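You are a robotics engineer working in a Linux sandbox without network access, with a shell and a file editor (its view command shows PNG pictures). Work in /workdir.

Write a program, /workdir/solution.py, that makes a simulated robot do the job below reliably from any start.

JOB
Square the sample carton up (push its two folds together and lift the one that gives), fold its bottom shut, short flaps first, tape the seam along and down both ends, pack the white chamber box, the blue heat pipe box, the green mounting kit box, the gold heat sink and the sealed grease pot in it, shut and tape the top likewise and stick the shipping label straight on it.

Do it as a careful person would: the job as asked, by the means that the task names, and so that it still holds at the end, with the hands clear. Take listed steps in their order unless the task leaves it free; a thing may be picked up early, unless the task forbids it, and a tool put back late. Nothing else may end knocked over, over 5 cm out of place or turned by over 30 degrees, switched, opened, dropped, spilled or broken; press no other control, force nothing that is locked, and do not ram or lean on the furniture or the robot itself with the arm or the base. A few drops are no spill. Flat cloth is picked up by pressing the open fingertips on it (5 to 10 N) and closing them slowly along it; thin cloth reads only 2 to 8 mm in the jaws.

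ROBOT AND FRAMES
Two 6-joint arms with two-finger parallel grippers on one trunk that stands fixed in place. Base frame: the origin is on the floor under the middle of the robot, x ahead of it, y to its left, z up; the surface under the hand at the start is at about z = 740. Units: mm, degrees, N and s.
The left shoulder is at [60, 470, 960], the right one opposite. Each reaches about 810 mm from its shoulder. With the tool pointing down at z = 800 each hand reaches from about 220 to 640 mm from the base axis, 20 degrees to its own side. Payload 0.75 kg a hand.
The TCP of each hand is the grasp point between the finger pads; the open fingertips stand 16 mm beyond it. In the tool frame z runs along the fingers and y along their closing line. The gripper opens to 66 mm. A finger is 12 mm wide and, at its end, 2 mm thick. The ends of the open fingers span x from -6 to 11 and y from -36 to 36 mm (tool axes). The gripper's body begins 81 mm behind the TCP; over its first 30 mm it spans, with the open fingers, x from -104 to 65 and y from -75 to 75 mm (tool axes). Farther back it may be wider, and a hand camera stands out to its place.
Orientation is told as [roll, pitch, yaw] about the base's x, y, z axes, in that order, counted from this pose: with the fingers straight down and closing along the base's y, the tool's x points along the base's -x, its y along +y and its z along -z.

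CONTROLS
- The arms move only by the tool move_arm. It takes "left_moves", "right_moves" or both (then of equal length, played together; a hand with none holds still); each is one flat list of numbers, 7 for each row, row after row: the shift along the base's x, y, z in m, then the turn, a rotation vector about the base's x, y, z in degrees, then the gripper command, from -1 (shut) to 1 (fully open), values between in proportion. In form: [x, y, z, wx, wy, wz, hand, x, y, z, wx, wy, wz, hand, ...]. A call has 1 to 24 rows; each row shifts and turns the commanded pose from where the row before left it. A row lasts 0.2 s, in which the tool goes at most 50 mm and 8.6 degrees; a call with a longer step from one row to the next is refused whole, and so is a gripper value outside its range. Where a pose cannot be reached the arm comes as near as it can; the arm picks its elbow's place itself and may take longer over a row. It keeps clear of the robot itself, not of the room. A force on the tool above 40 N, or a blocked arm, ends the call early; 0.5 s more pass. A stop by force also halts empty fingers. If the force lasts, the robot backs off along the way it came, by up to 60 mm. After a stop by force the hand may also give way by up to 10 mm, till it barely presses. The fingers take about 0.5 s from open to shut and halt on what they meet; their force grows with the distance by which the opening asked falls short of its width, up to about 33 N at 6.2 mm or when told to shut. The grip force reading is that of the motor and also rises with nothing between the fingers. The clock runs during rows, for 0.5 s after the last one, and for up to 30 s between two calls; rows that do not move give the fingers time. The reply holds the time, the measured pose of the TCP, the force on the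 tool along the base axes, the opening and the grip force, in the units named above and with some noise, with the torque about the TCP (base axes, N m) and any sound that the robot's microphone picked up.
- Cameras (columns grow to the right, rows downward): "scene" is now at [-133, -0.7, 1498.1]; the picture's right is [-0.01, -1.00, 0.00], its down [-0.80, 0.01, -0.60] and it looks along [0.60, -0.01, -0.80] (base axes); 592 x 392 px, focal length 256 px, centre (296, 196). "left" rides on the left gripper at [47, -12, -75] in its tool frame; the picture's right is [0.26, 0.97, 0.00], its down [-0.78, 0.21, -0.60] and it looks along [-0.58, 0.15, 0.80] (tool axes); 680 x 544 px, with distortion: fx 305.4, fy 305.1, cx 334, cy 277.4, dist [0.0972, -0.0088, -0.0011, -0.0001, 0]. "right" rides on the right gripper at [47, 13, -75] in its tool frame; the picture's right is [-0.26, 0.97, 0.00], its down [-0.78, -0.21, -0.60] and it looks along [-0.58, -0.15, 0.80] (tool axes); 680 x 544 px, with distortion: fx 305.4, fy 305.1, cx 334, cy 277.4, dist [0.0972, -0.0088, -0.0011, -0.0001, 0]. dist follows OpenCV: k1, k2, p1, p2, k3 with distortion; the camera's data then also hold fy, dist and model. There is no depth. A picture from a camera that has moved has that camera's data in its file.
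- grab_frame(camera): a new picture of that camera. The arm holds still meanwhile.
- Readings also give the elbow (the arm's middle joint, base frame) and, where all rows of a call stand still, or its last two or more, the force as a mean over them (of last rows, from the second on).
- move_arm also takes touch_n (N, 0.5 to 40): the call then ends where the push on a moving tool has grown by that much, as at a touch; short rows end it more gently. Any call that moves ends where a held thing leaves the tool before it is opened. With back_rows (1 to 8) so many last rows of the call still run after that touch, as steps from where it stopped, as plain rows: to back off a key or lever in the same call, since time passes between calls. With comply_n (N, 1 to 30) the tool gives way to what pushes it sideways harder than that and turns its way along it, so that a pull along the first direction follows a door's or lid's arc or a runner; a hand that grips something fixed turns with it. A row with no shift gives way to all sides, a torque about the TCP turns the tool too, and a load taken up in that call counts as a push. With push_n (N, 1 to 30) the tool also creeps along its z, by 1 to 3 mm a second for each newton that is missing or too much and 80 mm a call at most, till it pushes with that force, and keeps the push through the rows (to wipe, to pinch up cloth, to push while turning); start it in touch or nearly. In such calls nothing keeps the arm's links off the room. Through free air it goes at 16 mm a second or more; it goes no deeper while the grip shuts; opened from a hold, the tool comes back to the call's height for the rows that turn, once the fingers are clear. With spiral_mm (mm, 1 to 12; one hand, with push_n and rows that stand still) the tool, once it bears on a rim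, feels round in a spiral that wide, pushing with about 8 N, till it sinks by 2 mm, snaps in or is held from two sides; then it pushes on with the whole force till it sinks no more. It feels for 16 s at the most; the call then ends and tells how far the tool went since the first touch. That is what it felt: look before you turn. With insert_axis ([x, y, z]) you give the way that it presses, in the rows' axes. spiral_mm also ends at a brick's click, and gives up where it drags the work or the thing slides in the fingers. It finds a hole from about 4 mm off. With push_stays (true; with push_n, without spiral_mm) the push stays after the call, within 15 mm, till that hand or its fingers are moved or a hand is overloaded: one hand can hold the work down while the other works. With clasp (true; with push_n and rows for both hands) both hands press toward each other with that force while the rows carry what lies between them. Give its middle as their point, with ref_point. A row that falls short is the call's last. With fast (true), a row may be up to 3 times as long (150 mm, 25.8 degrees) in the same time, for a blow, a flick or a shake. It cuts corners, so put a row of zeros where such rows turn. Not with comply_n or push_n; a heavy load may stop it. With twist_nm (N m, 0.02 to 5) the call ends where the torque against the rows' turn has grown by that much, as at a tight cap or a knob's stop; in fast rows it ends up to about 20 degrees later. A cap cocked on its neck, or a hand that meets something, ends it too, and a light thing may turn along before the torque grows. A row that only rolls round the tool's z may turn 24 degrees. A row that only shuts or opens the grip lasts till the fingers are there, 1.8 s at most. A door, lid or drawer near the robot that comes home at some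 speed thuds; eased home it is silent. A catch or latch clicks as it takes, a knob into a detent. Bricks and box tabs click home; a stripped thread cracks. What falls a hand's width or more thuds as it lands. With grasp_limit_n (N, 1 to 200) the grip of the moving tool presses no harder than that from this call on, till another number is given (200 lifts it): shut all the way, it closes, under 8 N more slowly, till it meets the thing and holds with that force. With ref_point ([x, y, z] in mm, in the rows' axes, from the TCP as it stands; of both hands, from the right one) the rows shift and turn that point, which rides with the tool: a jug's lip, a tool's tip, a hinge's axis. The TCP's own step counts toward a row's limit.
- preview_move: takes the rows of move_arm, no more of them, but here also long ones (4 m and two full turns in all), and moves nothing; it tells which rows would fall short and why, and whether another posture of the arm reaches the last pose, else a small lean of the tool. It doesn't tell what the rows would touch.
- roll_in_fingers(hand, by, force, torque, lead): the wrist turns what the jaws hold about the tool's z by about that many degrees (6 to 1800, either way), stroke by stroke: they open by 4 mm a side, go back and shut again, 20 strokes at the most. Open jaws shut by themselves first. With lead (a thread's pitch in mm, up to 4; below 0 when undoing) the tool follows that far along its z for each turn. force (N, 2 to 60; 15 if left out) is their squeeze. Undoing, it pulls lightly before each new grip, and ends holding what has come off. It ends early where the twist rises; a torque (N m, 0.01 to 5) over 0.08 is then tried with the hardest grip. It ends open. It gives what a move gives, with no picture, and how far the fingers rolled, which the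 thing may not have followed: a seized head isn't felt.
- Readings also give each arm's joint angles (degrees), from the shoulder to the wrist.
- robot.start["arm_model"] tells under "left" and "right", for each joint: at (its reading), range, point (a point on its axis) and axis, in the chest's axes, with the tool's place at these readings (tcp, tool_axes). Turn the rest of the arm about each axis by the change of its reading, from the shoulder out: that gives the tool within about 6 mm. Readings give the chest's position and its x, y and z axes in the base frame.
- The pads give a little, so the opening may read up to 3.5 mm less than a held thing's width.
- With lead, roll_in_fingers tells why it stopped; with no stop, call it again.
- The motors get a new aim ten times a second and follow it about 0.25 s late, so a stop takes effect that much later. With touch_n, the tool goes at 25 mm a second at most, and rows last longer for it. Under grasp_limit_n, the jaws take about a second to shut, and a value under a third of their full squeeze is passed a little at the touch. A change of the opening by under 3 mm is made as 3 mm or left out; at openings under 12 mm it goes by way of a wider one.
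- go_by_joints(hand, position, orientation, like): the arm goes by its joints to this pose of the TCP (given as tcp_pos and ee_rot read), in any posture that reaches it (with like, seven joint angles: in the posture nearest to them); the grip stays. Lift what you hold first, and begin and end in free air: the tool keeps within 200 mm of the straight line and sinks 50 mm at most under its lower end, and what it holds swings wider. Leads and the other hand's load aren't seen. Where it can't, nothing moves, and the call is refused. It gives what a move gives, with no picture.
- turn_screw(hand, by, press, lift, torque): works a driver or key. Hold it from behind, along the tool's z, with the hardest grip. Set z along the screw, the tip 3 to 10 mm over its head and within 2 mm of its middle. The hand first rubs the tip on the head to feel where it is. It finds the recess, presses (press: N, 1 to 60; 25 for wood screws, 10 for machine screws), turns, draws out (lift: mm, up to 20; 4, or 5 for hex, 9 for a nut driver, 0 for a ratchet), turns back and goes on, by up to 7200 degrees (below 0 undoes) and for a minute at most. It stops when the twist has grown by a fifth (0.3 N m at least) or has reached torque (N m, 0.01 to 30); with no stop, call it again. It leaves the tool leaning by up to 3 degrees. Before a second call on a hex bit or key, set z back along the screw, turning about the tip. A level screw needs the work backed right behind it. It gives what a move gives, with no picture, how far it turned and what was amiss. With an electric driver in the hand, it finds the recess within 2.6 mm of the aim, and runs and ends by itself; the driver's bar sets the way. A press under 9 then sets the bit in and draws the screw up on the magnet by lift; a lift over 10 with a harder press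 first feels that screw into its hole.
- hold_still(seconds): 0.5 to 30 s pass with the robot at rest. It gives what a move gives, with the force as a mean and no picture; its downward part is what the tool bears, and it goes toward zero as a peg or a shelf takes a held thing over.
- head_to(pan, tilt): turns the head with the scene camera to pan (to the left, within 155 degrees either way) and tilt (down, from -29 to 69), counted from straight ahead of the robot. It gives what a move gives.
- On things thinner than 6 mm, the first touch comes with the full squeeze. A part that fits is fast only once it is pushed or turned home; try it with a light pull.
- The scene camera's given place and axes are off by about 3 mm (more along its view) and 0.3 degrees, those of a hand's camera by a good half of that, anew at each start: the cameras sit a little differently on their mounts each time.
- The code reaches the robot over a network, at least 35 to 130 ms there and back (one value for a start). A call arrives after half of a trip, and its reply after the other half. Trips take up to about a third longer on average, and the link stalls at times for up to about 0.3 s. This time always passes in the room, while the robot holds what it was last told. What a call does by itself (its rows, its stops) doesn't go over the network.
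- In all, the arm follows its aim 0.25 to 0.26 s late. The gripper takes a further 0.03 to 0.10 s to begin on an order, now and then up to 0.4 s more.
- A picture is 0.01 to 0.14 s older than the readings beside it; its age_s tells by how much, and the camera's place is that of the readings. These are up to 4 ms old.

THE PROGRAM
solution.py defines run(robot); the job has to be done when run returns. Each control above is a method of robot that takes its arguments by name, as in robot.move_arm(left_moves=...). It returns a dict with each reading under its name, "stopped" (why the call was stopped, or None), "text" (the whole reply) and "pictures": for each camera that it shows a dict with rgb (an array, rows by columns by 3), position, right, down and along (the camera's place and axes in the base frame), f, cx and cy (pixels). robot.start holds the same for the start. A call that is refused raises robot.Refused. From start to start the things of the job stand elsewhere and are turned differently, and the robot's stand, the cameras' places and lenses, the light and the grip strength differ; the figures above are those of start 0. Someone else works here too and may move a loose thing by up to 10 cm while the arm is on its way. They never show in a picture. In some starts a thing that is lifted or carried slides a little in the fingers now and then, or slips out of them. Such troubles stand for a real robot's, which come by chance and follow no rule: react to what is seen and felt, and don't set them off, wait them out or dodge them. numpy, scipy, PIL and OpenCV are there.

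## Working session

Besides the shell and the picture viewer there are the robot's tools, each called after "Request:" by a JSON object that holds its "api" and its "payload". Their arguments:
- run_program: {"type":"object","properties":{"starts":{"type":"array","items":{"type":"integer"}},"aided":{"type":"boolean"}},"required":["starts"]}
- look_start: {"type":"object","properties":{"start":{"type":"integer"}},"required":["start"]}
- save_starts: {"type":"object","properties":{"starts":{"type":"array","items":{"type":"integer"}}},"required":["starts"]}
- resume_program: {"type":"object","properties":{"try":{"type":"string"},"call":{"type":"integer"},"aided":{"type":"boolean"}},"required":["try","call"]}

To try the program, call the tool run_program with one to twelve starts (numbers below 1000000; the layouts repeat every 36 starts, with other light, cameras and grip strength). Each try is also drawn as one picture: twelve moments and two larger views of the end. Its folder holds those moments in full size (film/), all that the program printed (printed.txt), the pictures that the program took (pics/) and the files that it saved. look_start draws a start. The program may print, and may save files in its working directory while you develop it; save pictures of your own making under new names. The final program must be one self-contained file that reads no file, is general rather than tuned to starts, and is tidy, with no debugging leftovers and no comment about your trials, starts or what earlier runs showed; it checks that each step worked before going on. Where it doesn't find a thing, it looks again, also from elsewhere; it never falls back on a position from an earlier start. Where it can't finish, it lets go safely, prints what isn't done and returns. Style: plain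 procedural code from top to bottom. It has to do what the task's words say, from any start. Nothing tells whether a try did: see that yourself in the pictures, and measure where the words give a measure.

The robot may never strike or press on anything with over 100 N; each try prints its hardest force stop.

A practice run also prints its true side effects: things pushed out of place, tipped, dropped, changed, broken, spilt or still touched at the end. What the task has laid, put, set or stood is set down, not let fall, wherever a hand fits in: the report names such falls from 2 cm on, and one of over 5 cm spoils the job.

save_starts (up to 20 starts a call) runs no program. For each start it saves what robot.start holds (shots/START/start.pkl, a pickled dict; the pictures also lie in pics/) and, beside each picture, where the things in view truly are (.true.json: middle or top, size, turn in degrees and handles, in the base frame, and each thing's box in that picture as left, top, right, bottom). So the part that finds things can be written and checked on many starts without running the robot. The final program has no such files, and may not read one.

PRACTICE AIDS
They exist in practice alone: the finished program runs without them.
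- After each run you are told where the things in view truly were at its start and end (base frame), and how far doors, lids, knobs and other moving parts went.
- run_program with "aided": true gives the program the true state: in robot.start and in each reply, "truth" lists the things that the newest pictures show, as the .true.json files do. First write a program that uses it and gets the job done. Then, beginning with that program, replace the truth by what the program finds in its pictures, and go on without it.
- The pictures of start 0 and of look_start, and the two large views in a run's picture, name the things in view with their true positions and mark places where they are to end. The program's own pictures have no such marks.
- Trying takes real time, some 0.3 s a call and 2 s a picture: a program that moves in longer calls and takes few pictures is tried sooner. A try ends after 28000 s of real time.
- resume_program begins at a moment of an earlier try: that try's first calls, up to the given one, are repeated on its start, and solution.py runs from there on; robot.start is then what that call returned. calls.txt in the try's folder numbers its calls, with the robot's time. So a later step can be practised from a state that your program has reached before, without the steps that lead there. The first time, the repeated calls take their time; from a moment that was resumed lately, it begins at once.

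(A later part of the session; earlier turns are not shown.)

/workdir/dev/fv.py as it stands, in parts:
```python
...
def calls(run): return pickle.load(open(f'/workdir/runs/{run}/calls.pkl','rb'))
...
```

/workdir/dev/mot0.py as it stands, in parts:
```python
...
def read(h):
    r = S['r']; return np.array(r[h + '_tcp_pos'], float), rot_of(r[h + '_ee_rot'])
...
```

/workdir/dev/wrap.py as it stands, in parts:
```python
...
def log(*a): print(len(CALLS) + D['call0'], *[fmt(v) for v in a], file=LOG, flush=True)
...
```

```bash
cd /workdir; cat > /tmp/a.py <<'E'
exec(open('/workdir/dev/fv.py').read())
def show(run,a,b):
    C=calls(run)
    for i in range(a,b+1):
        name,kw,r,st,who=C[i-1]
        T={t['name']:t for t in r.get('truth',[])}
        t=T.get('red tape gun')
        if name=='grab_frame': continue
        print(i,name,len(kw.get('right_moves',[]))//7,r.get('time_s'),r.get('right_tcp_pos'),r.get('right_ee_rot'),r.get('right_width'),r.get('right_finger_force'),r.get('right_force'),t and (t['centre'],t['yaw'],t['tilt'],t['handles'][0]),who[:20], (r['stopped'] or '')[:40])
show('039_start25',156,168); show('039_start25',213,240); print(); show('039_start19',157,168)
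E
python3 /tmp/a.py | sed 's/\.0\b//g; s/, / /g'; grep -h held runs/039_start*/log.txt | awk '{print $5}' | sort -n | uniq -c | tr '\n' ' '; grep -A22 "^def find_held_gun" fin/2_vision.py; grep -A6 "^def gun_in_tool" fin/*.py
```

```text
156 move_arm 15 299.2 [540.5 -493.7 1067.7] [-65.4 -2.6 76.7] 49.5 0.1 [0 1.5 3.1] ([369 -481 769] 10 0 [280 -514 769]) travel_alone<travel< 
157 go_by_joints 0 300.7 [543.6 -467.4 993] [-52.9 21.6 114.8] 49.5 0.1 [-0.3 0.9 1.9] ([369 -481 769] 10 0 [280 -514 769]) jump<travel_alone<tr 
158 move_arm 13 303.9 [346.4 -519.4 827.2] [-15.2 -8.9 -171.1] 49.5 0.1 [-1.4 1.3 1.9] ([369 -481 769] 10 0 [280 -514 769]) travel_alone<travel< 
160 move_arm 6 306.6 [335.2 -507.9 762.8] [-14.4 -8.7 -170.6] 49.5 0 [2.2 -1 5.8] ([369 -481 769] 10 0 [280 -514 769]) take_gun<tape_seam<t 
161 move_arm 4 308.2 [335.3 -507.6 762.4] [-14.7 -8.6 -170.6] 22 25 [3.5 -1.9 10.9] ([368 -481 774] 11 8 [280 -515 770]) jaws<take_gun<tape_s 
162 move_arm 17 312.3 [346.1 -550 789.5] [-56.9 -5.6 -164.6] 22 24.8 [-6.6 5.4 -0.7] ([380 -530 808] 14 51 [292 -563 799]) take_gun<tape_seam<t 
163 move_arm 8 314.5 [343.4 -471.5 931] [-58 -6.3 175.8] 22 24.5 [7.6 -5.1 -7.8] ([383 -455 938] 10 54 [292 -481 947]) take_gun<tape_seam<t 
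165 move_arm 0 319.5 [342.6 -470.3 931.9] [-58.1 -6.4 175.7] 22 24.6 [5.5 -4.1 -7.5] ([383 -454 938] 10 54 [292 -480 948]) travel_alone<travel< 
166 move_arm 0 321.9 [342.4 -470.1 932.1] [-58.2 -6.3 175.7] 22 24.7 [5.1 -4 -8.6] ([382 -453 939] 10 54 [291 -479 948]) lay_tape<tape_seam<t 
167 move_arm 21 326.8 [620.7 -180.4 1051.1] [68.7 -53.1 -1.1] 22 24.7 [-13.3 -3.9 -4] ([591 -176 992] 162 91 [626 -188 1080]) travel_alone<travel< 
213 move_arm 0 392.6 [475 -123.3 1192.3] [14.5 -54.8 51.1] 21.8 23.4 [-10.6 -5 -11.2] ([469 -132 1124] 120 97 [463 -141 1219]) draw_back<let_go<_ru 
214 move_arm 0 395.8 [475.3 -123.2 1192.6] [14.4 -54.8 51.1] 21.8 22.9 [-9 -3.8 -9.5] ([470 -132 1125] 119 97 [463 -141 1219]) travel_alone<travel< 
215 move_arm 18 400.1 [341.7 -468 927.9] [-58.1 -6.6 174.4] 21.8 23.5 [0.3 0.9 -1.3] ([380 -432 918] 39 72 [315 -493 951]) travel_alone<travel< 
216 move_arm 8 402.3 [342.7 -539.7 801.1] [-57.8 -3.5 -165.8] 22.2 24 [-6.6 3.8 4.6] ([378 -504 817] 34 54 [305 -566 814]) put_gun<let_go<_run_ 
217 move_arm 17 406.3 [332.1 -505.9 761.8] [-14.5 -8.6 -171.9] 19.5 23.2 [1.3 -1.7 2.9] ([374 -480 779] 9 9 [284 -513 777]) put_gun<let_go<_run_ 
218 move_arm 4 407.9 [331.3 -505.2 761.5] [-14.5 -8.8 -171.9] 38.5 0.3 [1.1 -1.9 5.3] ([368 -482 769] 9 0 [278 -513 769]) jaws<put_gun<let_go 
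219 move_arm 4 409.4 [349.6 -520.9 828.7] [-14.8 -8.4 -171.3] 38.5 0.1 [-1 0.3 -6.8] ([368 -482 769] 9 0 [278 -513 769]) put_gun<let_go<_run_ 
220 move_arm 0 410.8 [349.6 -521.1 829.4] [-14.8 -8.4 -171.3] 38.5 0.1 [-0.1 0.9 -7.2] ([368 -482 769] 9 0 [278 -513 769]) jaws<let_go<_run_cod 
221 move_arm 4 412.4 [349.8 -522.3 829.7] [-14.5 -8.4 -171.4] 52.5 0.1 [0.5 -1.2 -6.4] ([368 -482 769] 9 0 [278 -513 769]) jaws<let_go<_run_cod 
222 move_arm 5 414.1 [357.9 -529 885.7] [-14.9 -8.2 -170.9] 52.5 0 [0.6 1.7 -7] ([368 -482 769] 9 0 [278 -513 769]) draw_back<let_go<_ru 
223 move_arm 13 417.3 [555 -457.9 1081.7] [-66.9 14.2 104.6] 66 0.1 [2.4 -0.7 -3] ([368 -482 769] 9 0 [278 -513 769]) travel_alone<travel< 
224 go_by_joints 0 418.8 [532.8 -488.9 1122.9] [-68.9 -16.4 71.4] 66 0.1 [3.5 -1.8 -3.6] ([368 -482 769] 9 0 [278 -513 769]) jump<travel_alone<tr 
225 move_arm 15 422.4 [314.7 -373.7 1062.4] [7.2 -11.9 -2.9] 66 0.1 [3.6 -0.3 -3.9] ([368 -482 769] 9 0 [278 -513 769]) travel_alone<travel< 
227 move_arm 15 427.2 [540.1 -495.6 1067.1] [-65.4 -2.3 76.9] 50 0.1 [-1.1 2.1 2.4] ([368 -482 769] 9 0 [278 -513 769]) travel_alone<travel< 
228 go_by_joints 0 428.7 [543.7 -467.9 992.9] [-53 21.4 114.5] 50 0.1 [0.2 1.2 1.3] ([368 -482 769] 9 0 [278 -513 769]) jump<travel_alone<tr 
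229 move_arm 13 431.9 [347.5 -520.2 827.4] [-15 -8.9 -171.1] 50 0 [0.4 0.6 3.2] ([368 -482 769] 9 0 [278 -513 769]) travel_alone<travel< 
231 move_arm 6 434.6 [332.8 -508.6 762.9] [-14.9 -8.7 -172.5] 50 0 [2.1 -3.3 10.7] ([368 -482 769] 9 0 [278 -513 769]) take_gun<tape_seam<t 
232 move_arm 4 436.2 [332.7 -508.2 762.4] [-14.8 -8.7 -172.6] 21.8 25.4 [2.7 -1.9 8.1] ([368 -483 774] 8 9 [278 -513 770]) jaws<take_gun<tape_s 
233 move_arm 17 440.3 [343.4 -549.4 789] [-57.1 -5.5 -166.6] 22 25.3 [-6 5.5 1.1] ([380 -531 808] 12 51 [290 -561 798]) take_gun<tape_seam<t 
234 move_arm 8 442.5 [341.9 -469.9 930.2] [-58.1 -6.3 173.6] 22 24.6 [7.4 -4.6 -9.6] ([384 -449 932] 15 57 [297 -484 950]) take_gun<tape_seam<t 
236 move_arm 0 446.9 [341.4 -469 931.5] [-58.2 -6.3 173.6] 21.8 25.3 [6.1 -4.3 -9.9] ([383 -449 933] 15 57 [296 -482 951]) travel_alone<travel< 
237 move_arm 0 449.3 [341.2 -468.7 931.7] [-58.2 -6.3 173.6] 21.8 24.9 [5.1 -4.5 -8.7] ([383 -448 934] 15 57 [296 -482 952]) lay_tape<tape_seam<t 
238 move_arm 20 454.1 [621.6 -175.9 1053.4] [54.9 -47.3 17.3] 21.8 24.9 [-16.8 -5.2 -6.4] ([590 -178 991] 165 89 [626 -187 1079]) travel_alone<travel< 

157 move_arm 14 299.8 [557.5 -487.1 1091.6] [-66.9 -11.6 73.9] 49.9 0 [-7.7 0.3 -0.8] ([419 -481 769] 10 0 [330 -514 769]) travel_alone<travel< 
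158 go_by_joints 0 301.3 [576.1 -452 1009.8] [-56.7 18.5 116] 49.9 0 [-10 1.5 -0.7] ([419 -481 769] 10 0 [330 -514 769]) jump<travel_alone<tr 
159 move_arm 13 304.5 [394.4 -519.3 830.5] [-17.3 -8.6 -171] 49.9 0 [-8.7 1.8 0.2] ([419 -481 769] 10 0 [330 -514 769]) travel_alone<travel< 
161 move_arm 6 307.1 [380.8 -506 764.2] [-16.8 -8.7 -172.7] 49.9 0 [3.2 -2.3 8.4] ([419 -481 769] 10 0 [330 -514 769]) take_gun<tape_seam<t 
162 move_arm 4 308.7 [380.8 -506.3 763.9] [-16.7 -8.7 -173] 22 21.7 [5.1 -1.4 7.3] ([419 -481 774] 10 8 [329 -514 770]) jaws<take_gun<tape_s 
163 move_arm 17 312.7 [393.2 -550.6 795.2] [-59.4 -4.6 -167.2] 22 21.8 [-8.8 5.6 0.9] ([428 -530 808] 13 51 [339 -561 799]) take_gun<tape_seam<t 
164 move_arm 8 314.9 [392.1 -471.6 939.3] [-60.1 -5.4 173.8] 22 21.6 [9 -6 -6.3] ([430 -464 947] -6 50 [335 -465 939]) take_gun<tape_seam<t 
166 move_arm 0 319.9 [391.5 -470.7 940] [-60.1 -5.5 173.7] 22 21.7 [7.2 -4.6 -7.5] ([429 -463 948] -6 50 [334 -464 940]) travel_alone<travel< 
167 move_arm 0 322.3 [391.3 -470.5 940.2] [-60.1 -5.5 173.7] 22 22.7 [5.7 -4 -7.4] ([429 -463 948] -6 50 [334 -464 940]) lay_tape<tape_seam<t 
168 move_arm 21 327.2 [630.8 -192.4 1057.1] [100 -54.6 -38.1] 22 21.7 [-14.5 -5.1 -2.7] ([607 -173 995] 158 92 [638 -187 1083]) travel_alone<travel< 
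      2 -18       4 -15       2 -14       3 -13       3 -12       4 -11      10 -10      17 -9      26 -8      10 -7      16 -6      22 -5      21 -4       7 -3       2 -2.9       2 -2.8       3 -2.7       3 -2.6       4 -2.1       1 -2       2 -1.9       1 -1.8       2 -1.7       1 -1.6       2 -1.5       1 -1.3       2 -1.2       1 -0.9       3 -0.7       1 -0.5       4 -0.3       1 -0.1       1 -0       6 row       1 0.2       1 0.3       2 0.4       2 0.7       1 1       2 1.1       2 1.5       1 1.6       3 1.7       1 1.8       1 1.9       1 2.2       1 2.3       1 2.8       2 3       3 4       1 5       1 6       1 7       5 8       1 9       1 15       1 16       1 21       1 24       2 29       2 35       1 41 def find_held_gun(cam, guess, spread):
    """Fits gun_in_tool so that handle and roll fill their red and orange in the hand's picture. Also tells the mean miss."""
    r, g, b = cv2.GaussianBlur(cam['rgb'], (0, 0), 1.5).transpose(2, 0, 1); rows, columns = np.indices(r.shape)
    tail = (rows > 330) & (columns > 290) & (columns < 490); head = (rows < 340) & (columns < 400)
    def patch(mask):
        if not mask.any(): return mask
        _, labels, stats, _ = cv2.connectedComponentsWithStats(cv2.morphologyEx((mask & (r > 0.5 * np.median(r[mask]))).astype(np.uint8), cv2.MORPH_OPEN, np.ones((9, 9))))
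        return labels == 1 + np.append(stats[1:, cv2.CC_STAT_AREA], 0).argmax()
    def border(mask, beside): return mask & (cv2.dilate(beside.astype(np.uint8), np.ones((7, 7))) > 0) & (rows % 3 == 0) & (columns % 3 == 0)
    red, orange = patch(tail & (r - g - abs(g - b) > 14)), patch(head & (r > 3 * b + 15) & (g > 0.42 * r))
    left, below = np.cumsum(red, axis=1) == 0, np.cumsum(orange[::-1], axis=0)[::-1] == 0
    groups = (border(red, ~red), border(orange, ~orange), border(left & (rows > 380), red) | border(below & (rows > 170), orange))
    if min(mask.sum() for mask in groups) < 10: return A(*guess), 99.0
    eye, axes = cam['mount']; depths = np.geomspace(25, 260, 110)[:, None, None]
    samples = [eye + depths * rays(dict(cam, R=axes), np.argwhere(mask)[:, ::-1]) for mask in groups]
    def gaps(points, x):
        middle, R = gun_in_tool(x); p = (points - middle) @ R
        handle = box_gap(p, [(A(-89.5, -17, 0), np.eye(3), A(60.5, 6.5, 12))]) - 4
        roll = np.maximum(np.hypot(p[..., 0] - 33, p[..., 1] - 8) - 54, np.abs(p[..., 2] - 1) - 24)
        return handle.min(0), roll.min(0)
    def miss(x):
        wrong = np.concatenate([gaps(samples[0], x)[0], gaps(samples[1], x)[1], -np.minimum(*gaps(samples[2], x))])
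        wrong = np.maximum(wrong + 0.3, 0)
fin/2_vision.py:def gun_in_tool(x):
fin/2_vision.py-    """The gun's middle and axes in the tool's frame, from the gripped point's x and z and the gun's pitch and twist."""
fin/2_vision.py-    R = Rx(180) @ Ry(x[2]) @ Rz(x[3])
fin/2_vision.py-    return -R @ A(x[0], -17, x[1]), R
fin/2_vision.py-def find_held_gun(cam, guess, spread):
fin/2_vision.py-    """Fits gun_in_tool so that handle and roll fill their red and orange in the hand's picture. Also tells the mean miss."""
fin/2_vision.py-    r, g, b = cv2.GaussianBlur(cam['rgb'], (0, 0), 1.5).transpose(2, 0, 1); rows, columns = np.indices(r.shape)
```

```bash
cd /workdir; cat > /tmp/a.py <<'E'
exec(open('/workdir/dev/fv.py').read())
for d in sorted(glob.glob('/workdir/runs/03[689]_start*')):
    run=d.split('/')[-1]
    try: C=calls(run)
    except Exception: continue
    L={int(l.split()[0]):l.split('err')[0].split('held')[1] for l in open(d+'/log.txt') if ' held [' in l}
    s=''
    for i,c in enumerate(C):
        if c[0]=='grab_frame' and 'measure_gun' in c[4] and i+1 in L:
            r=C[i-1][2]; nxt=sorted(k for k in L if k>i+1)[:1]
            s+=f" | F{r['right_finger_force']:.0f} {L[i+1].split(']')[0].rsplit(' ',1)[0]}]" + (f">{L[nxt[0]].split()[2]}" if nxt else '')
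    print(run[:3],run[9:],s)
E
python3 /tmp/a.py; cat fin/3_motion.py | sed -n 1,200p
```

```text
036 0  | F33  [-57 -10 -8]>-8 | F33  [-57 -9 -8]>-8 | F32  [-58 -10 -8]
036 1  | F33  [-54 -6 -1.7]>-7 | F33  [-51 -6 -7]
036 10  | F29  [-54 -5 -6]>-4 | F29  [-52 -5 -4]>-6 | F29  [-53 -6 -6]
036 12  | F33  [-46 -12 4]>2 | F33  [-53 -7 2]
036 13  | F23  [-56 -2.8 -8]>-9 | F23  [-52 -4 -9]
036 14  | F29  [-55 -8 -8]>-7 | F29  [-56 -10 -7]>-7 | F29  [-57 -10 -7]
036 17  | F33  [-54 -5 -3]>-9 | F33  [-56 -7 -9]
036 20  | F28  [-55 -11 -1.1]>-5 | F28  [-51 -7 -5]>-5 | F28  [-56 -10 -5]
036 27  | F33  [-57 -9 -6]
036 31  | F33  [-62 -13 -8]>-2.5 | F33  [-61 -16 -2.5]>-8 | F33  [-60 -13 -8]
036 7  | F33  [-55 -7 -7]>-7 | F33  [-55 -6 -7]
036 8 
038 1  | F31  [-55 -7 0.1]>-0.1 | F32  [-53 -6 0.2]>-0.7 | F33  [-53 -8 -1.3]>-0.3
038 11  | F28  [-53 -10 2]>1.1 | F28  [-50 -7 -6]>-4 | F28  [-51 -9 -5]>-5 | F28  [-54 -10 -2.1]>-1.9 | F28  [-55 -12 -1.2]>-0.8
038 12  | F32  [-57 -10 -6]>-6 | F33  [-52 -8 -5]>-2
038 13 
038 16  | F33  [-53 -11 -6]>-0 | F33  [-58 -12 -7]>-7
038 18  | F33  [-53 -6 -5]>-6 | F32  [-57 -9 -7]>-8 | F33  [-52 -6 -5]>-6 | F32  [-55 -10 -6]>-6
038 19  | F22  [-51 -7 -4]>-4 | F22  [-52 -6 -5]>-4 | F21  [-54 -8 -5]>-5
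038 21  | F34  [-52 -9 -5]>-7 | F33  [-53 -12 2.3]>-0.2
038 23 
038 27  | F33  [-54 -11 -2.5]>-6 | F33  [-57 -12 -6]>-8
038 31  | F33  [-62 -14 -8]>-8 | F32  [-47 -36 1.9]>12 | F34  [-59 -14 -8]>-9
038 8  | F26  [-58 -13 -4]>-3 | F26  [-57 -10 -7]>-8 | F26  [-55 -10 -7]>-5
039 1  | F33  [-46 2.3 -0.1]>-2.7 | F33  [-53 -8 -2.7]>-3 | F33  [-56 -10 -5]>-5
039 11  | F28  [-54 -11 -0]>-0.5 | F28  [-54 -10 -2.6]>-4 | F28  [-51 -8 -4]>-7
039 13  | F22  [-51 -5 -6]>-4 | F23  [-56 -11 1.9]>1.5 | F22  [-50 -5 -3]>-2.1
039 18  | F32  [-54 -8 -5]>-5 | F33  [-57 -7 -5]>-5
039 19  | F22  [-53 -8 -5]>-5 | F22  [-54 -10 -5]>-4 | F22  [-56 -10 -6]>-5
039 23 
039 25  | F24  [-52 -14 16]>21 | F25  [-52 -15 29]>35 | F25  [-52 -14 41]
039 28  | F25  [-56 -10 -5]>-6 | F25  [-56 -13 -4]>-1.9 | F25  [-53 -9 -4]>-6 | F25  [-57 -13 -4]>-5
039 29  | F32  [-58 -11 -5]>-5 | F32  [-57 -12 -6]>-6
039 30  | F27  [-56 -14 1.6]>-2.1 | F27  [-55 -9 -7]>-9
039 31  | F32  [-62 -16 -8]>-8 | F34  [-60 -14 -8]>-8 | F33  [-63 -16 -9]>-9 | F33  [-61 -15 -8]>-8
039 8  | F26  [-58 -11 -8]>-9 | F26  [-59 -12 -7]>-8
PARKED = {h: A(SIDE[h] * 20, -25, 115, 0, 75, SIDE[h] * 20) for h in HANDS}
HAND_BALLS = A(*[(x, y, -96, 19) for x in (-11, 11) for y in (-62, -31, 0, 31, 62)], (-86, 0, -113, 27), (-60, 0, -112, 22), (-35, 0, -112, 20), (47, -10, -90, 21), (47, 10, -90, 21), (0, 0, -130, 37), (0, 0, -165, 37), (0, 0, -200, 37))
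FINGER_BALLS = A((2.5, 2, 10, 6.5), (2.5, 4, -2, 8), (2.5, 6, -16, 10), (2.5, 8, -34, 13), (2.5, 12, -57, 18))
ROOM = {'table': [block((-400, -900, 600), (1400, 900, TABLE))], 'robot': [block((-420, -640, 700), (177, 640, 833)), block((-300, -60, 800), (-110, 60, 1600))]}
def mirrored(h): return A(SIDE[h], 1, 1, SIDE[h], 1, SIDE[h])
def read_joints(h): return np.delete(A(*S['reply'][h + '_joint angles']), 2) * mirrored(h)
def joints(h): return read_joints(h) + S['offset'][h]
def width(h): return float(S['reply'][h + '_width'])
def goal(h): return fk(h, S['goal'][h])
def lag(h):
    """How far the hand is from where it was sent."""
    read = A(*S['reply'][h + '_tcp_pos'])
    return read + fk(h, joints(h))[0] - fk(h, read_joints(h))[0] - goal(h)[0]
def carry(h, middle=A(0, 0, 0), kg=0, balls=np.zeros((0, 4))):
    """Notes what a hand holds, in the tool's frame; with only h, that it is empty."""
    S['load'][h], S['held'][h] = (middle, kg), balls
def aim_for(h, q, way):
    """The pose to command so that the soft joints come to rest at q after turning the given way."""
    p, R, at, axes = chain(h, q); base, elbow, wrist = at[::2]; torque = np.zeros(6); load, kg = S['load'][h]
    masses = ((2, (base + elbow) / 2, 0.8), (3, elbow + 0.35 * (wrist - elbow), 0.32), (4, elbow + 0.85 * (wrist - elbow), 0.42), (6, p - R @ A(-10, 0, 125), 0.85), (6, p + R @ load, kg))
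    for n, middle, mass in masses: torque[:n] += (np.cross((middle - at[:n]) / 1000, -9.81 * mass * UP) * axes[:n]).sum(1)
    sag = A(0, 0.177, 0.05, 0.17, 0.5, 0) * torque; friction = A(0.22, 0.68 + 0.074 * abs(torque[1]), 0.52, 0.3, 0.3, 0.22)
    p, R = fk(h, q - S['offset'][h] - sag + way * friction)
    return p + S['trim'][h], R
def take_stock(h):
    """After a stop the command lies about where the arm is."""
    S['goal'][h], S['way'][h], S['trim'][h] = joints(h), np.zeros(6), np.zeros(3)
    S['aim'][h] = aim_for(h, S['goal'][h], 0); S['unsure'].add(h)
def jump(h, q):
    """Goes by the joints, also into the wrist's other posture, and so knows the command exactly."""
    S['trim'][h] = np.zeros(3); way = np.sign(q - S['goal'][h]); p, R = aim_for(h, q, way)
    like = np.insert((q - S['offset'][h]) * mirrored(h), 2, 0)
    S['reply'] = S['robot'].go_by_joints(hand=h, position=p.tolist(), orientation=rpy_of(R).tolist(), like=like.tolist())
    S['goal'][h], S['way'][h], S['aim'][h] = q, way, (p, R); S['unsure'].discard(h)
    if S['reply']['stopped']: take_stock(h); raise Trouble(S['reply']['stopped'])
def send(paths, pace):
    """Plays paths of (joint angles, jaw opening), at most pace mm a row. Tells at which entry it was stopped, or None."""
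    rows = {h: [] for h in paths}; entry = []
    for i in range(max(len(path) for path in paths.values())):
        steps = {}
        for h, path in paths.items():
            q, jaw = path[min(i, len(path) - 1)]; change = q - S['goal'][h]
            S['way'][h] = np.where(np.abs(change) > 0.03, np.sign(change), S['way'][h]); S['goal'][h] = q
            if jaw is not None: S['jaw'][h] = jaw
            old, new = S['aim'][h], aim_for(h, q, S['way'][h]); S['aim'][h] = new
            steps[h] = new[0] - old[0], turn_of(new[1] @ old[1].T)
        parts = int(max(max(np.linalg.norm(shift) / pace, np.linalg.norm(turn) / min(8.55, pace / 2.5)) for shift, turn in steps.values())) + 1
        for h, (shift, turn) in steps.items(): rows[h] += [[*shift / parts / 1000, *turn / parts, np.clip(S['jaw'][h] / 33 - 1, -1, 1)]] * parts
        entry += [i] * parts
    for first in range(0, len(entry), 24):
        S['reply'] = S['robot'].move_arm(**{h + '_moves': [float(v) for row in rows[h][first:first + 24] for v in row] for h in rows})
        S['sounds'] += re.findall(r'\b(rip|snap)\b', S['reply']['text'])
        if S['reply']['stopped'] or 'out of reach' in S['reply']['text']:
            for h in HANDS if 'other arm' in S['reply']['text'] else paths: take_stock(h)
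            row = re.search(r'row (\d+)', S['reply']['stopped'] or '')
            return entry[min(first + (int(row[1]) - 1 if row else 23), len(entry) - 1)]
    return None
def play(paths, pace=49.5):
    """Plays the paths; after a stop, which the joints' friction alone can cause, it goes on once more, slowly."""
    stop = send(paths, pace)
    if stop is not None and not ('left the tool' in S['reply']['text'] and any(len(S['held'][h]) for h in paths)):
        stop = send({h: path[min(stop, len(path) - 1):] for h, path in paths.items()}, min(pace, 9))
    need(stop is None, S['reply']['stopped'] or 'a pose was out of reach')
def solve(h, pose):
    q = ik(h, pose, np.sign(S['goal'][h][4]))
    need(q is not None, f'the {h} hand cannot reach {np.round(pose[0])}')
    return q
def track(pace=49.5, **ways):
    """Leads the hands through their poses. A pose is (place, axes, jaw opening or None)."""
    paths = {h: [(solve(h, pose), pose[2]) for pose in poses] for h, poses in ways.items()}
    for h, path in paths.items():
        need(np.abs(np.diff([S['goal'][h]] + [q for q, _ in path], axis=0)).max() < 50, f'the {h} wrist would have to turn over')
    play(paths, pace)
def line(a, b, n): return [(a[0] + (b[0] - a[0]) * t, turn_by(turn_of(b[1] @ a[1].T) * t) @ a[1], b[2]) for t in np.arange(1, n + 1) / n]
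def rows_for(a, b, step): return int(max(np.linalg.norm(b[0] - a[0]) / step, np.linalg.norm(turn_of(b[1] @ a[1].T)) / min(8, step / 3))) + 1
def dense(poses, step=30): return poses[:1] + [pose for a, b in zip(poses, poses[1:]) for pose in line(a, b, rows_for(a, b, step))]
def go(step=40, wait=0, **goals):
    """Leads the hands straight to their poses."""
    n = max(rows_for(goal(h), pose, step) for h, pose in goals.items())
    track(**{h: line(goal(h), pose, n) + [pose] * wait for h, pose in goals.items()})
def jaws(wait=4, **openings): play({h: [(S['goal'][h], opening)] * wait for h, opening in openings.items()})
def rest(seconds): S['reply'] = S['robot'].hold_still(seconds=seconds)
def settle(*hands):
    """In free air: trims the command by most of what the hand has missed its goal by."""
    for h in hands: S['trim'][h] = np.clip(S['trim'][h] - 0.8 * lag(h), -8, 8)
def shifted(pose, by, jaw=None): return pose[0] + by, pose[1], pose[2] if jaw is None and len(pose) > 2 else jaw
def backed(pose, by, jaw=None): return shifted(pose, -by * pose[1][:, 2], jaw)
def at_tip(tip, R, jaw, x=2.5, y=0):
    """The pose that puts the point (x, y) of the fingertips' end at tip."""
    return tip - R @ A(x, y, 16), R, jaw
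def leaning(out, tilt):
    """The axes of a hand that points down and leans towards out, its wide side uppermost."""
    return frame(-out * sin(tilt) - UP * cos(tilt), x=out - 0.1 * UP)
def pressing(h, tip, bearing=False, spin=0):
    """The pose that puts the shut fingers' end on tip; bearing, it lies as much deeper as the arm gives under a light press."""
    inward = (shoulder(h) - tip) * A(1, 1, 0); far = np.linalg.norm(inward); depth = bearing * (1.5 + (far / 220) ** 2)
    return at_tip(tip - depth * UP, leaning(unit(inward), np.interp(far, (250, 450, 600, 760), (-10, 5, 22, 50))) @ Rz(spin), 0, 8)
def touch(**poses):
    """Lowers the hands from just above their poses till they meet something. Tells for each how far above its pose that is."""
    height = dict.fromkeys(poses, 8); free = list(poses)
    go(step=7, wait=1, **{h: shifted(poses[h], height[h] * UP) for h in free}); loose = {h: min(lag(h)[2], 2) for h in poses}
    for _ in range(8):
        for h in free: height[h] -= 3
        go(wait=1, **{h: shifted(poses[h], height[h] * UP) for h in free}); free = [h for h in free if lag(h)[2] < loose[h] + 2]
        if not free: return {h: height[h] + lag(h)[2] for h in poses}
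    raise Trouble('the fingers met nothing')
def land(depth, *hands):
    """Lowers the hands, by depth at most, till what they hold stands on something. Tells how far they were sent."""
    def borne(): return np.mean([lag(h)[2] + S['reply'][h + '_force'][2] / 4 for h in hands])
    start = {h: goal(h) for h in hands}; loose = borne(); down = 0
    while down < depth and borne() < loose + 4:
        down += 3
        if send({h: [(solve(h, shifted(start[h], -down * UP)), None)] * 2 for h in hands}, 10) is not None: break
    return down
def turns(axis, degrees):
    M = np.zeros((len(degrees), 3, 3)); i, j = (axis + 1) % 3, (axis + 2) % 3
    M[:, axis, axis] = 1; M[:, i, i] = M[:, j, j] = cos(degrees); M[:, j, i] = sin(degrees); M[:, i, j] = -sin(degrees)
    return M
def balls(h, Q, jaw=None, fingers=True):
    """Balls that cover the arm and what it holds, for each row of joint angles: their middles and radii."""
    Q = np.atleast_2d(Q); finger = FINGER_BALLS + A(0, (S['jaw'][h] if jaw is None else jaw) / 2, 0, 0)
    R2 = turns(2, Q[:, 0]) @ turns(1, Q[:, 1]); R3 = R2 @ turns(1, Q[:, 2]); R6 = R3 @ turns(2, Q[:, 3]) @ turns(1, Q[:, 4]) @ turns(2, Q[:, 5])
    elbow = shoulder(h) + R2 @ A(59.55, 0, 300); wrist = elbow + 300 * R3[:, :, 2]
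    own = np.vstack([HAND_BALLS] + [finger, finger * A(1, -1, 1, 1), S['held'][h]] * fingers)
    hand = wrist[:, None] + (own[:, :3] + 199.7 * UP) @ R6.transpose(0, 2, 1)
    arm = [elbow + (wrist - elbow) * t for t in np.linspace(0, 0.86, 7)] + [shoulder(h) + (elbow - shoulder(h)) * t for t in (0.4, 0.6, 0.8)]
    return np.concatenate([hand, np.stack(arm, 1)], 1), np.append(own[:, 3], [34] * 10)
def arms_gap(one, two): return (np.linalg.norm(one[0][:, :, None] - two[0][:, None], axis=-1) - one[1][:, None] - two[1]).min((1, 2))
def obstacles(*but): return [box for name, boxes in {**ROOM, **S['things']}.items() if name not in but for box in boxes]
def clearance(h, Q, boxes, jaw=None, fingers=True):
    middles, radii = balls(h, Q, jaw, fingers)
    return (box_gap(middles, boxes) - radii).min(1)
def route(h, end, beside, jaw):
    """Corners of a short way by the joints that keeps clear of all things and of the other arm at the angles beside."""
    start = S['goal'][h]; boxes = obstacles(); rival = balls(other(h), beside); dice = np.random.default_rng(1); weight = A(1, 1.2, 0.8, 0.4, 0.5, 0.3)
    def gaps(Q): return np.minimum(clearance(h, Q, boxes, jaw), arms_gap(balls(h, Q, jaw), rival) - 10)
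    tight = np.minimum(gaps([start, end]) - 2, 25)
    def free(a, b):
        Q = np.linspace(a, b, int(np.abs(b - a) @ weight / 2.5) + 3)
        wanted = np.minimum(*(np.minimum(25, gap + 0.8 * np.abs(Q - q) @ weight) for gap, q in zip(tight, (start, end))))
        return np.all(gaps(Q) >= wanted)
    if free(start, end): return [start, end]
    trees = [[[start]], [[end]]]
    for n in range(900):
        mine, theirs = trees[n % 2], trees[1 - n % 2]; root = mine[dice.integers(len(mine)) if n > 60 else 0]
        stray = A(SIDE[h] * -8, -22, 0, 0, 0, 0) + dice.normal(size=6) * A(16, 14, 20, 18, 18, 18)
        via = root[-1] + (theirs[0][0] - root[-1]) * dice.uniform(0, 0.7) * (n % 6 < 4) + min(1, 0.25 + n / 80) * stray * (1 if n % 6 < 4 else 0.3)
        via = np.clip(via, (-120, -70, 30, -170, -100, -170), (120, 65, 150, 170, 118, 170)); via[4] = np.sign(root[-1][4]) * max(22, abs(via[4]))
        if not free(root[-1], via): continue
        mine.append(root + [via])
        for mate in sorted(theirs, key=lambda way: np.abs(way[-1] - via) @ weight + 30 * len(way))[:3]:
            if free(via, mate[-1]): return (mine[-1] + mate[::-1])[::-1 if n % 2 else 1]
    raise Trouble(f'the {h} hand finds no free way')
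def route_path(h, end, jaw, beside):
    """The route as a path whose entries are about one row apart."""
    stops = route(h, end, beside, max(S['jaw'][h], jaw or 0)); path = []; S['trim'][h] = np.zeros(3)
    for a, b in zip(stops, stops[1:]):
        poses = [fk(h, q) for q in np.linspace(a, b, 7)]
        rows = max(max(np.linalg.norm(u[0] - v[0]) / 45, np.linalg.norm(turn_of(u[1] @ v[1].T)) / 7.8) for u, v in zip(poses, poses[1:]))
        path += [(q, jaw) for q in np.linspace(a, b, int(max(6 * rows, np.abs(b - a).max() / 12)) + 2)[1:]]
    return path + path[-1:]
def joint_paths(goals):
    """Paths on which both hands can go to their goals at the same time, or None."""
    if len(goals) < 2 or any(q[4] * S['goal'][h][4] <= 0 for h, (q, _) in goals.items()): return None
    paths = {h: route_path(h, *goals[h], PARKED[other(h)]) for h in HANDS}; rows = range(max(len(path) for path in paths.values()))
    gap = arms_gap(*(balls(h, [path[min(i, len(path) - 1)][0] for i in rows]) for h, path in paths.items()))
    return paths if gap.min() >= min(30, gap[0] - 2, gap[-1] - 2) else None
def travel_alone(h, end, jaw):
    path = route_path(h, end, jaw, S['goal'][other(h)]); bend = A(*[q[4] for q, _ in path]) * np.sign(S['goal'][h][4])
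    if bend[-1] < 0:
        first, last = np.argmax(bend < 10), np.argmax(bend < max(-12, bend[-1] + 0.01))
        if first: play({h: path[:first]})
        jump(h, path[last][0]); path = path[last:]
    play({h: path})
def travel(**goals):
    """Brings the hands through free air to their goals, given as (joint angles, jaw opening)."""
    def gap(h): return arms_gap(balls(h, goals[h][0]), balls(other(h), S['goal'][other(h)]))[0]
    paths = joint_paths(goals)
    if paths: play(paths)
    else:
        for h in sorted(goals, key=gap, reverse=True): travel_alone(h, *goals[h])
    for h in sorted(S['unsure'].intersection(goals)): jump(h, goals[h][0])
def park(*hands):
    away = [h for h in hands if np.abs(S['goal'][h] - PARKED[h]).max() > 4]
    if away: travel(**{h: (PARKED[h], None if len(S['held'][h]) else 66) for h in away})
    for h in sorted(S['unsure'].intersection(hands)): jump(h, PARKED[h])
def plan(h, poses):
    """Joint angles for all poses, in one posture of the wrist, and how many degrees of room they leave."""
    best = (None, -9)
    for bend in (1, -1):
        Q = [ik(h, pose, bend) for pose in poses]
        if any(q is None for q in Q) or np.abs(np.diff(Q, axis=0)).max(initial=0) > 90: continue
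        Q = np.array(Q); room = min((Q - LIMITS[:, 0]).min(), (LIMITS[:, 1] - Q).min(), np.abs(Q[:, 4]).min() - 8, Q[:, 2].min() - 25)
        if best[1] < min(room, 3): best = Q, room
    return best
def reach(**ways):
    """Brings each hand to the first of its poses, in a posture of the wrist that suits all of them."""
    plans = {h: plan(h, poses)[0] for h, poses in ways.items()}
    for h, Q in plans.items(): need(Q is not None, f'the {h} hand cannot follow its way from {np.round(ways[h][0][0])}')
    travel(**{h: (Q[0], ways[h][0][2]) for h, Q in plans.items()}); settle(*ways)
```

```bash
cd /workdir; python3 dev/gl.py 039_start28 232 256; echo; python3 dev/gl.py 039_start28 311 320;  awk '$1>=280 && $1<=320' runs/039_start28/log.txt | cut -c1-140; echo;  python3 dev/gl.py 039_start30 378 460 | cut -c1-120 | awk 'NR<=10 || NR>22'; grep -E "held|laid" runs/039_start30/log.txt | tail -12
```

```text
232 cmd [-133 -10 -25] 42 bel [-123 -8 -11] 39 true [-108 -1 9] 32 piv -1 y-1 t90 c[-3 -8] T -0.67 23.2  rip, rip, rip
233 cmd [-138 -10 -25] 42 bel [-128 -8 -11] 39 true [-112 1 10] 32 piv -1 y-1 t90 c[-3 -8] T -0.71 23.2 
234 cmd [-142 -10 -25] 42 bel [-132 -8 -11] 39 true [-117 0 10] 32 piv -1 y-1 t90 c[-2 -7] T -0.64 23.2 
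235 cmd [-146 -10 -25] 42 bel [-148 -11 -25] 42 true [-159 -4 -29] 46 piv -2 y-2 t89 c[-2 -7] T 0.21 22.1 
236 cmd [-135 -1 -14] 15 bel [-134 -2 -22] 16 true [-144 7 -33] 20 piv -2 y-2 t89 c[-2 -7] T 0.39 22.1 
238 cmd [-129 -1 -10] 15 bel [-131 -1 -15] 17 true [-136 -19 -27] 20 piv -9 y-9 t87 c[-2 -7] T 0.37 22.1 
239 cmd [-125 -1 -8] 15 bel [-131 0 -15] 17 true [-135 -19 -24] 19 piv -9 y-8 t87 c[-2 -7] T 0.68 22.1 
240 cmd [-116 -1 11] 8 bel [-124 0 2] 10 true [-137 -18 -27] 19 piv -8 y-8 t89 c[-2 -7] T 0.88 23.5 
242 cmd [-116 -1 -4] 8 bel [-119 0 -10] 9 true [-137 -11 -39] 18 piv -6 y-5 t92 c[-2 -7] T 0.52 23.8 
244 cmd [-116 -1 -19] 8 bel [-121 0 -24] 9 true [-136 4 -55] 19 piv -1 y-0 t92 c[-2 -7] T 0.56 23.8  snap, rip
246 cmd [-116 -1 -19] 8 bel [-120 -2 -25] 10 true [-136 3 -56] 19 piv -1 y-1 t92 c[-2 -7] T 0.64 23.8 
247 cmd [-111 -1 -16] 12 bel [-118 -2 -22] 14 true [-136 3 -52] 24 piv -1 y-0 t92 c[-2 -7] T 0.80 23.8 
248 cmd [-106 -1 -14] 17 bel [-115 -1 -20] 19 true [-137 2 -51] 29 piv -1 y-1 t91 c[-2 -7] T 0.82 23.8 
249 cmd [-100 -1 -14] 21 bel [-109 0 -20] 24 true [-136 5 -51] 35 piv -0 y-0 t91 c[-2 -7] T 0.83 24.4 
250 cmd [-94 -1 -14] 26 bel [-103 -1 -18] 28 true [-137 6 -51] 41 piv -0 y-0 t91 c[-2 -7] T 0.85 24.9 
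251 cmd [-89 -1 -17] 31 bel [-99 -3 -22] 34 true [-136 6 -52] 47 piv -0 y-1 t90 c[-2 -7] T 0.88 24.9 
252 cmd [-84 -1 -20] 37 bel [-98 -1 -26] 39 true [-139 6 -52] 53 piv -0 y-0 t90 c[-1 -6] T 0.92 24.9  snap
253 cmd [-141 -1 44] 38 bel [-142 -3 41] 39 true [-182 6 14] 52 piv -1 y-1 t90 c[-1 -6] T 0.25 24.9 

311 cmd [85 -25 -6] 92 bel [84 -23 13] 92 true [90 -1 14] 93 piv 5 y-68 t95 c[-4 -5] T 0.18 20.7  rip
317 cmd [-34 -13 -14] 70 bel [-26 -9 9] 68 true [-20 1 11] 68 piv 2 y2 t89 c[-4 -7] T -0.45 20.7  rip, rip, rip
319 cmd [-34 38 27] 70 bel [-36 36 27] 71 true [-29 0 29] 71 piv 0 y-4 t87 c[-4 -7] T 0.22 20.7  rip
283 held [-56 -13 -4 -0.1] 0.15 22 err(e a z) [11 -2 3]
287 held [-58 -13 -1.9 0.5] 0.2 22 err(e a z) [-6 -5 -3]
288 centre 1 off 9 0.98 side 8 true 10 moved -5 cock 0
310 centre -5 off 18 0.98 side 8 true 15 moved -5 cock 0
312 held [-57 -13 0.7 -1] 0.02 21 err(e a z) [-3 -5 0]
313 centre -4 off 7 0.96 side -6 true -1 moved -5 cock 0
318 held [-59 -14 15 8] 0.06 21 err(e a z) [6 9 2]
318 TROUBLE the right wrist would have to turn over @ track<roll<along_top<lay_tape<tape_seam<tape_bottom

379 cmd [158 -1 -62] 128 bel [154 -4 -75] 128 true [156 1 -72] 129 piv -0 y2 t93 c[2 -3] T -0.12 21.8 
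380 cmd [144 -1 -64] 128 bel [138 -11 -91] 130 true [141 -5 -89] 131 piv -1 y3 t92 c[2 -3] T 0.13 21.8 
381 cmd [144 -1 -64] 128 bel [137 -8 -92] 130 true [139 -3 -89] 130 piv -1 y3 t92 c[2 -3] T -0.01 21.8 
382 cmd [140 -1 -62] 128 bel [134 -8 -92] 130 true [136 -1 -89] 130 piv 0 y3 t92 c[2 -3] T -0.09 21.8 
383 cmd [136 -1 -60] 128 bel [129 -9 -92] 130 true [132 -4 -89] 131 piv -1 y3 t92 c[2 -3] T -0.09 21.8 
384 cmd [132 -1 -57] 128 bel [129 -9 -92] 130 true [132 -7 -89] 130 piv -1 y2 t92 c[2 -3] T 0.03 21.8 
385 cmd [132 -1 -57] 128 bel [129 -10 -90] 129 true [132 -7 -88] 130 piv -1 y3 t92 c[2 -3] T -0.21 21.8 
386 cmd [128 -2 -55] 128 bel [128 -11 -91] 129 true [133 -7 -90] 129 piv -0 y2 t92 c[2 -3] T 0.01 21.8  rip
387 cmd [128 -2 -55] 128 bel [128 -11 -90] 129 true [132 -5 -90] 129 piv -0 y2 t92 c[2 -3] T -0.41 21.8 
388 cmd [114 -1 -41] 134 bel [121 -11 -81] 134 true [132 -6 -91] 130 piv 1 y-0 t92 c[2 -3] T -0.93 22.2 
401 cmd [98 -1 54] 143 bel [103 -7 39] 142 true [126 1 7] 132 piv 1 y-1 t92 c[2 -3] T -0.36 24.4 
402 cmd [89 -1 64] 139 bel [101 -7 40] 137 true [127 -1 10] 126 piv 1 y-2 t91 c[2 -3] T -0.77 24.4 
403 cmd [84 -2 55] 121 bel [91 -6 40] 120 true [126 2 19] 108 piv 2 y-4 t92 c[2 -3] T -0.53 24.4 
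405 cmd [62 -15 0] 99 bel [56 -13 8] 101 true [41 -5 18] 106 piv 3 y-10 t93 c[2 -3] T 0.52 22.6  rip
411 cmd [-30 -13 -13] 69 bel [-21 -5 8] 67 true [-21 -11 17] 65 piv 2 y6 t93 c[2 -3] T -0.68 21.9  rip, rip
413 cmd [-130 -14 -23] 41 bel [-123 -11 -21] 39 true [-105 -9 14] 27 piv 2 y3 t92 c[2 -3] T -0.77 24.6  rip, rip, rip
414 cmd [-135 -13 -23] 41 bel [-128 -11 -21] 39 true [-108 -7 16] 26 piv 2 y3 t92 c[2 -3] T -0.83 24.6 
415 cmd [-139 -13 -23] 41 bel [-131 -11 -20] 39 true [-113 -8 14] 27 piv 2 y3 t92 c[2 -3] T -0.79 24.6 
416 cmd [-143 -14 -23] 41 bel [-135 -11 -21] 39 true [-115 -8 16] 26 piv 2 y3 t92 c[2 -3] T -0.88 24.6 
417 cmd [-147 -14 -23] 41 bel [-140 -12 -21] 39 true [-120 -8 16] 26 piv 2 y3 t92 c[2 -3] T -0.79 24.8 
418 cmd [-151 -13 -23] 41 bel [-144 -12 -22] 39 true [-125 -9 14] 27 piv 2 y4 t93 c[2 -3] T -0.80 24.8 
419 cmd [-155 -13 -23] 41 bel [-158 -18 -40] 42 true [-179 -7 -45] 47 piv 3 y5 t93 c[2 -3] T 0.28 22.5 
420 cmd [-147 -3 -14] 18 bel [-145 -6 -26] 19 true [-162 3 -39] 24 piv 2 y4 t93 c[2 -3] T 0.04 22.5 
422 cmd [-141 -3 -10] 17 bel [-141 -7 -28] 18 true [-155 -6 -39] 23 piv 1 y1 t92 c[2 -3] T 0.38 22.5 
423 cmd [-137 -3 -8] 16 bel [-139 -5 -24] 18 true [-153 -3 -37] 22 piv 1 y1 t92 c[2 -3] T 0.43 22.5 
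424 cmd [-133 -3 -6] 15 bel [-135 -5 -22] 17 true [-149 -5 -34] 21 piv 1 y1 t92 c[2 -3] T 0.45 22.5 
425 cmd [-129 -3 -3] 15 bel [-128 -6 -20] 16 true [-142 -5 -33] 21 piv 1 y1 t92 c[2 -3] T 0.34 22.5 
426 cmd [-125 -3 -1] 15 bel [-127 -6 -18] 16 true [-141 -6 -31] 21 piv 1 y1 t92 c[2 -3] T 0.40 22.5 
427 cmd [-121 -3 2] 15 bel [-127 -6 -18] 17 true [-140 -5 -30] 21 piv 1 y2 t92 c[2 -3] T 0.56 22.5 
428 cmd [-113 -3 18] 9 bel [-122 -6 -6] 12 true [-140 -6 -27] 19 piv 1 y2 t92 c[3 -3] T 0.86 23.1  rip
430 cmd [-110 -3 4] 12 bel [-120 -6 -6] 12 true [-142 -10 -30] 20 piv -0 y1 t93 c[5 -4] T 0.55 23.2 
431 cmd [-110 -3 4] 12 bel [-103 -7 -10] 12 true [-142 -11 -33] 20 piv -2 y-1 t92 c[21 -4] T 0.59 23.2 
433 cmd [-106 -3 -9] 16 bel [-103 -6 -22] 16 true [-142 -10 -45] 24 piv -1 y-0 t92 c[21 -4] T 0.65 23.2 
435 cmd [-103 -3 -17] 19 bel [-103 -6 -28] 19 true [-141 -9 -50] 27 piv -0 y-0 t92 c[21 -4] T 0.71 23.2  rip
436 cmd [-103 -3 -17] 19 bel [-103 -6 -28] 19 true [-141 -11 -50] 27 piv -1 y-0 t92 c[21 -4] T 0.82 23.2 
438 cmd [-103 -3 -19] 20 bel [-101 -6 -31] 20 true [-141 -9 -56] 28 piv -1 y-0 t92 c[21 -4] T 0.80 23.4  snap, rip
439 cmd [-98 -3 -19] 24 bel [-95 -8 -33] 25 true [-141 -10 -61] 35 piv -1 y-0 t91 c[21 -4] T 0.87 24.0 
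440 cmd [-93 -3 -20] 29 bel [-92 -8 -34] 30 true [-143 -9 -61] 41 piv -1 y-0 t90 c[21 -4] T 0.87 24.1 
441 cmd [-88 -3 -23] 35 bel [-87 -8 -37] 35 true [-142 -9 -62] 47 piv -1 y-1 t90 c[21 -4] T 0.90 24.4 
442 cmd [-84 -3 -26] 40 bel [-87 -7 -38] 40 true [-145 -10 -61] 52 piv -1 y-0 t90 c[22 -4] T 0.81 24.4  snap
443 cmd [-141 -3 41] 39 bel [-127 -9 29] 38 true [-182 -10 5] 49 piv -2 y-2 t89 c[22 -4] T 0.27 24.4 
218 held [-59 -11 -9 -4] 0.11 21 err(e a z) [6 3 -1]
229 laid rrrrrrrrrrrrrrs 22
373 held [-55 -9 -7 -0] 0.14 22 err(e a z) [5 2 2]
377 held [-58 -10 -9 -2] 0.16 22 err(e a z) [-7 -1 0]
406 held [-60 -10 -9 -6] 0.11 23 err(e a z) [-4 -1 -5]
412 held [-59 -10 -11 1] 0.28 22 err(e a z) [2 2 -5]
421 held [-56 -9 -8 -5] 0.19 22 err(e a z) [5 5 -1]
429 held [-56 -9 -8 -7] 0.19 23 err(e a z) [5 5 0]
432 held [-55 -8 -10 -7] 0.19 23 err(e a z) [4 6 1]
434 held [-54 -7 -9 -6] 0.26 23 err(e a z) [3 8 2]
437 held [-54 -7 -9 -7] 0.24 23 err(e a z) [3 8 2]
446 laid srrsrrrrrrrrrrrsrs 24
```

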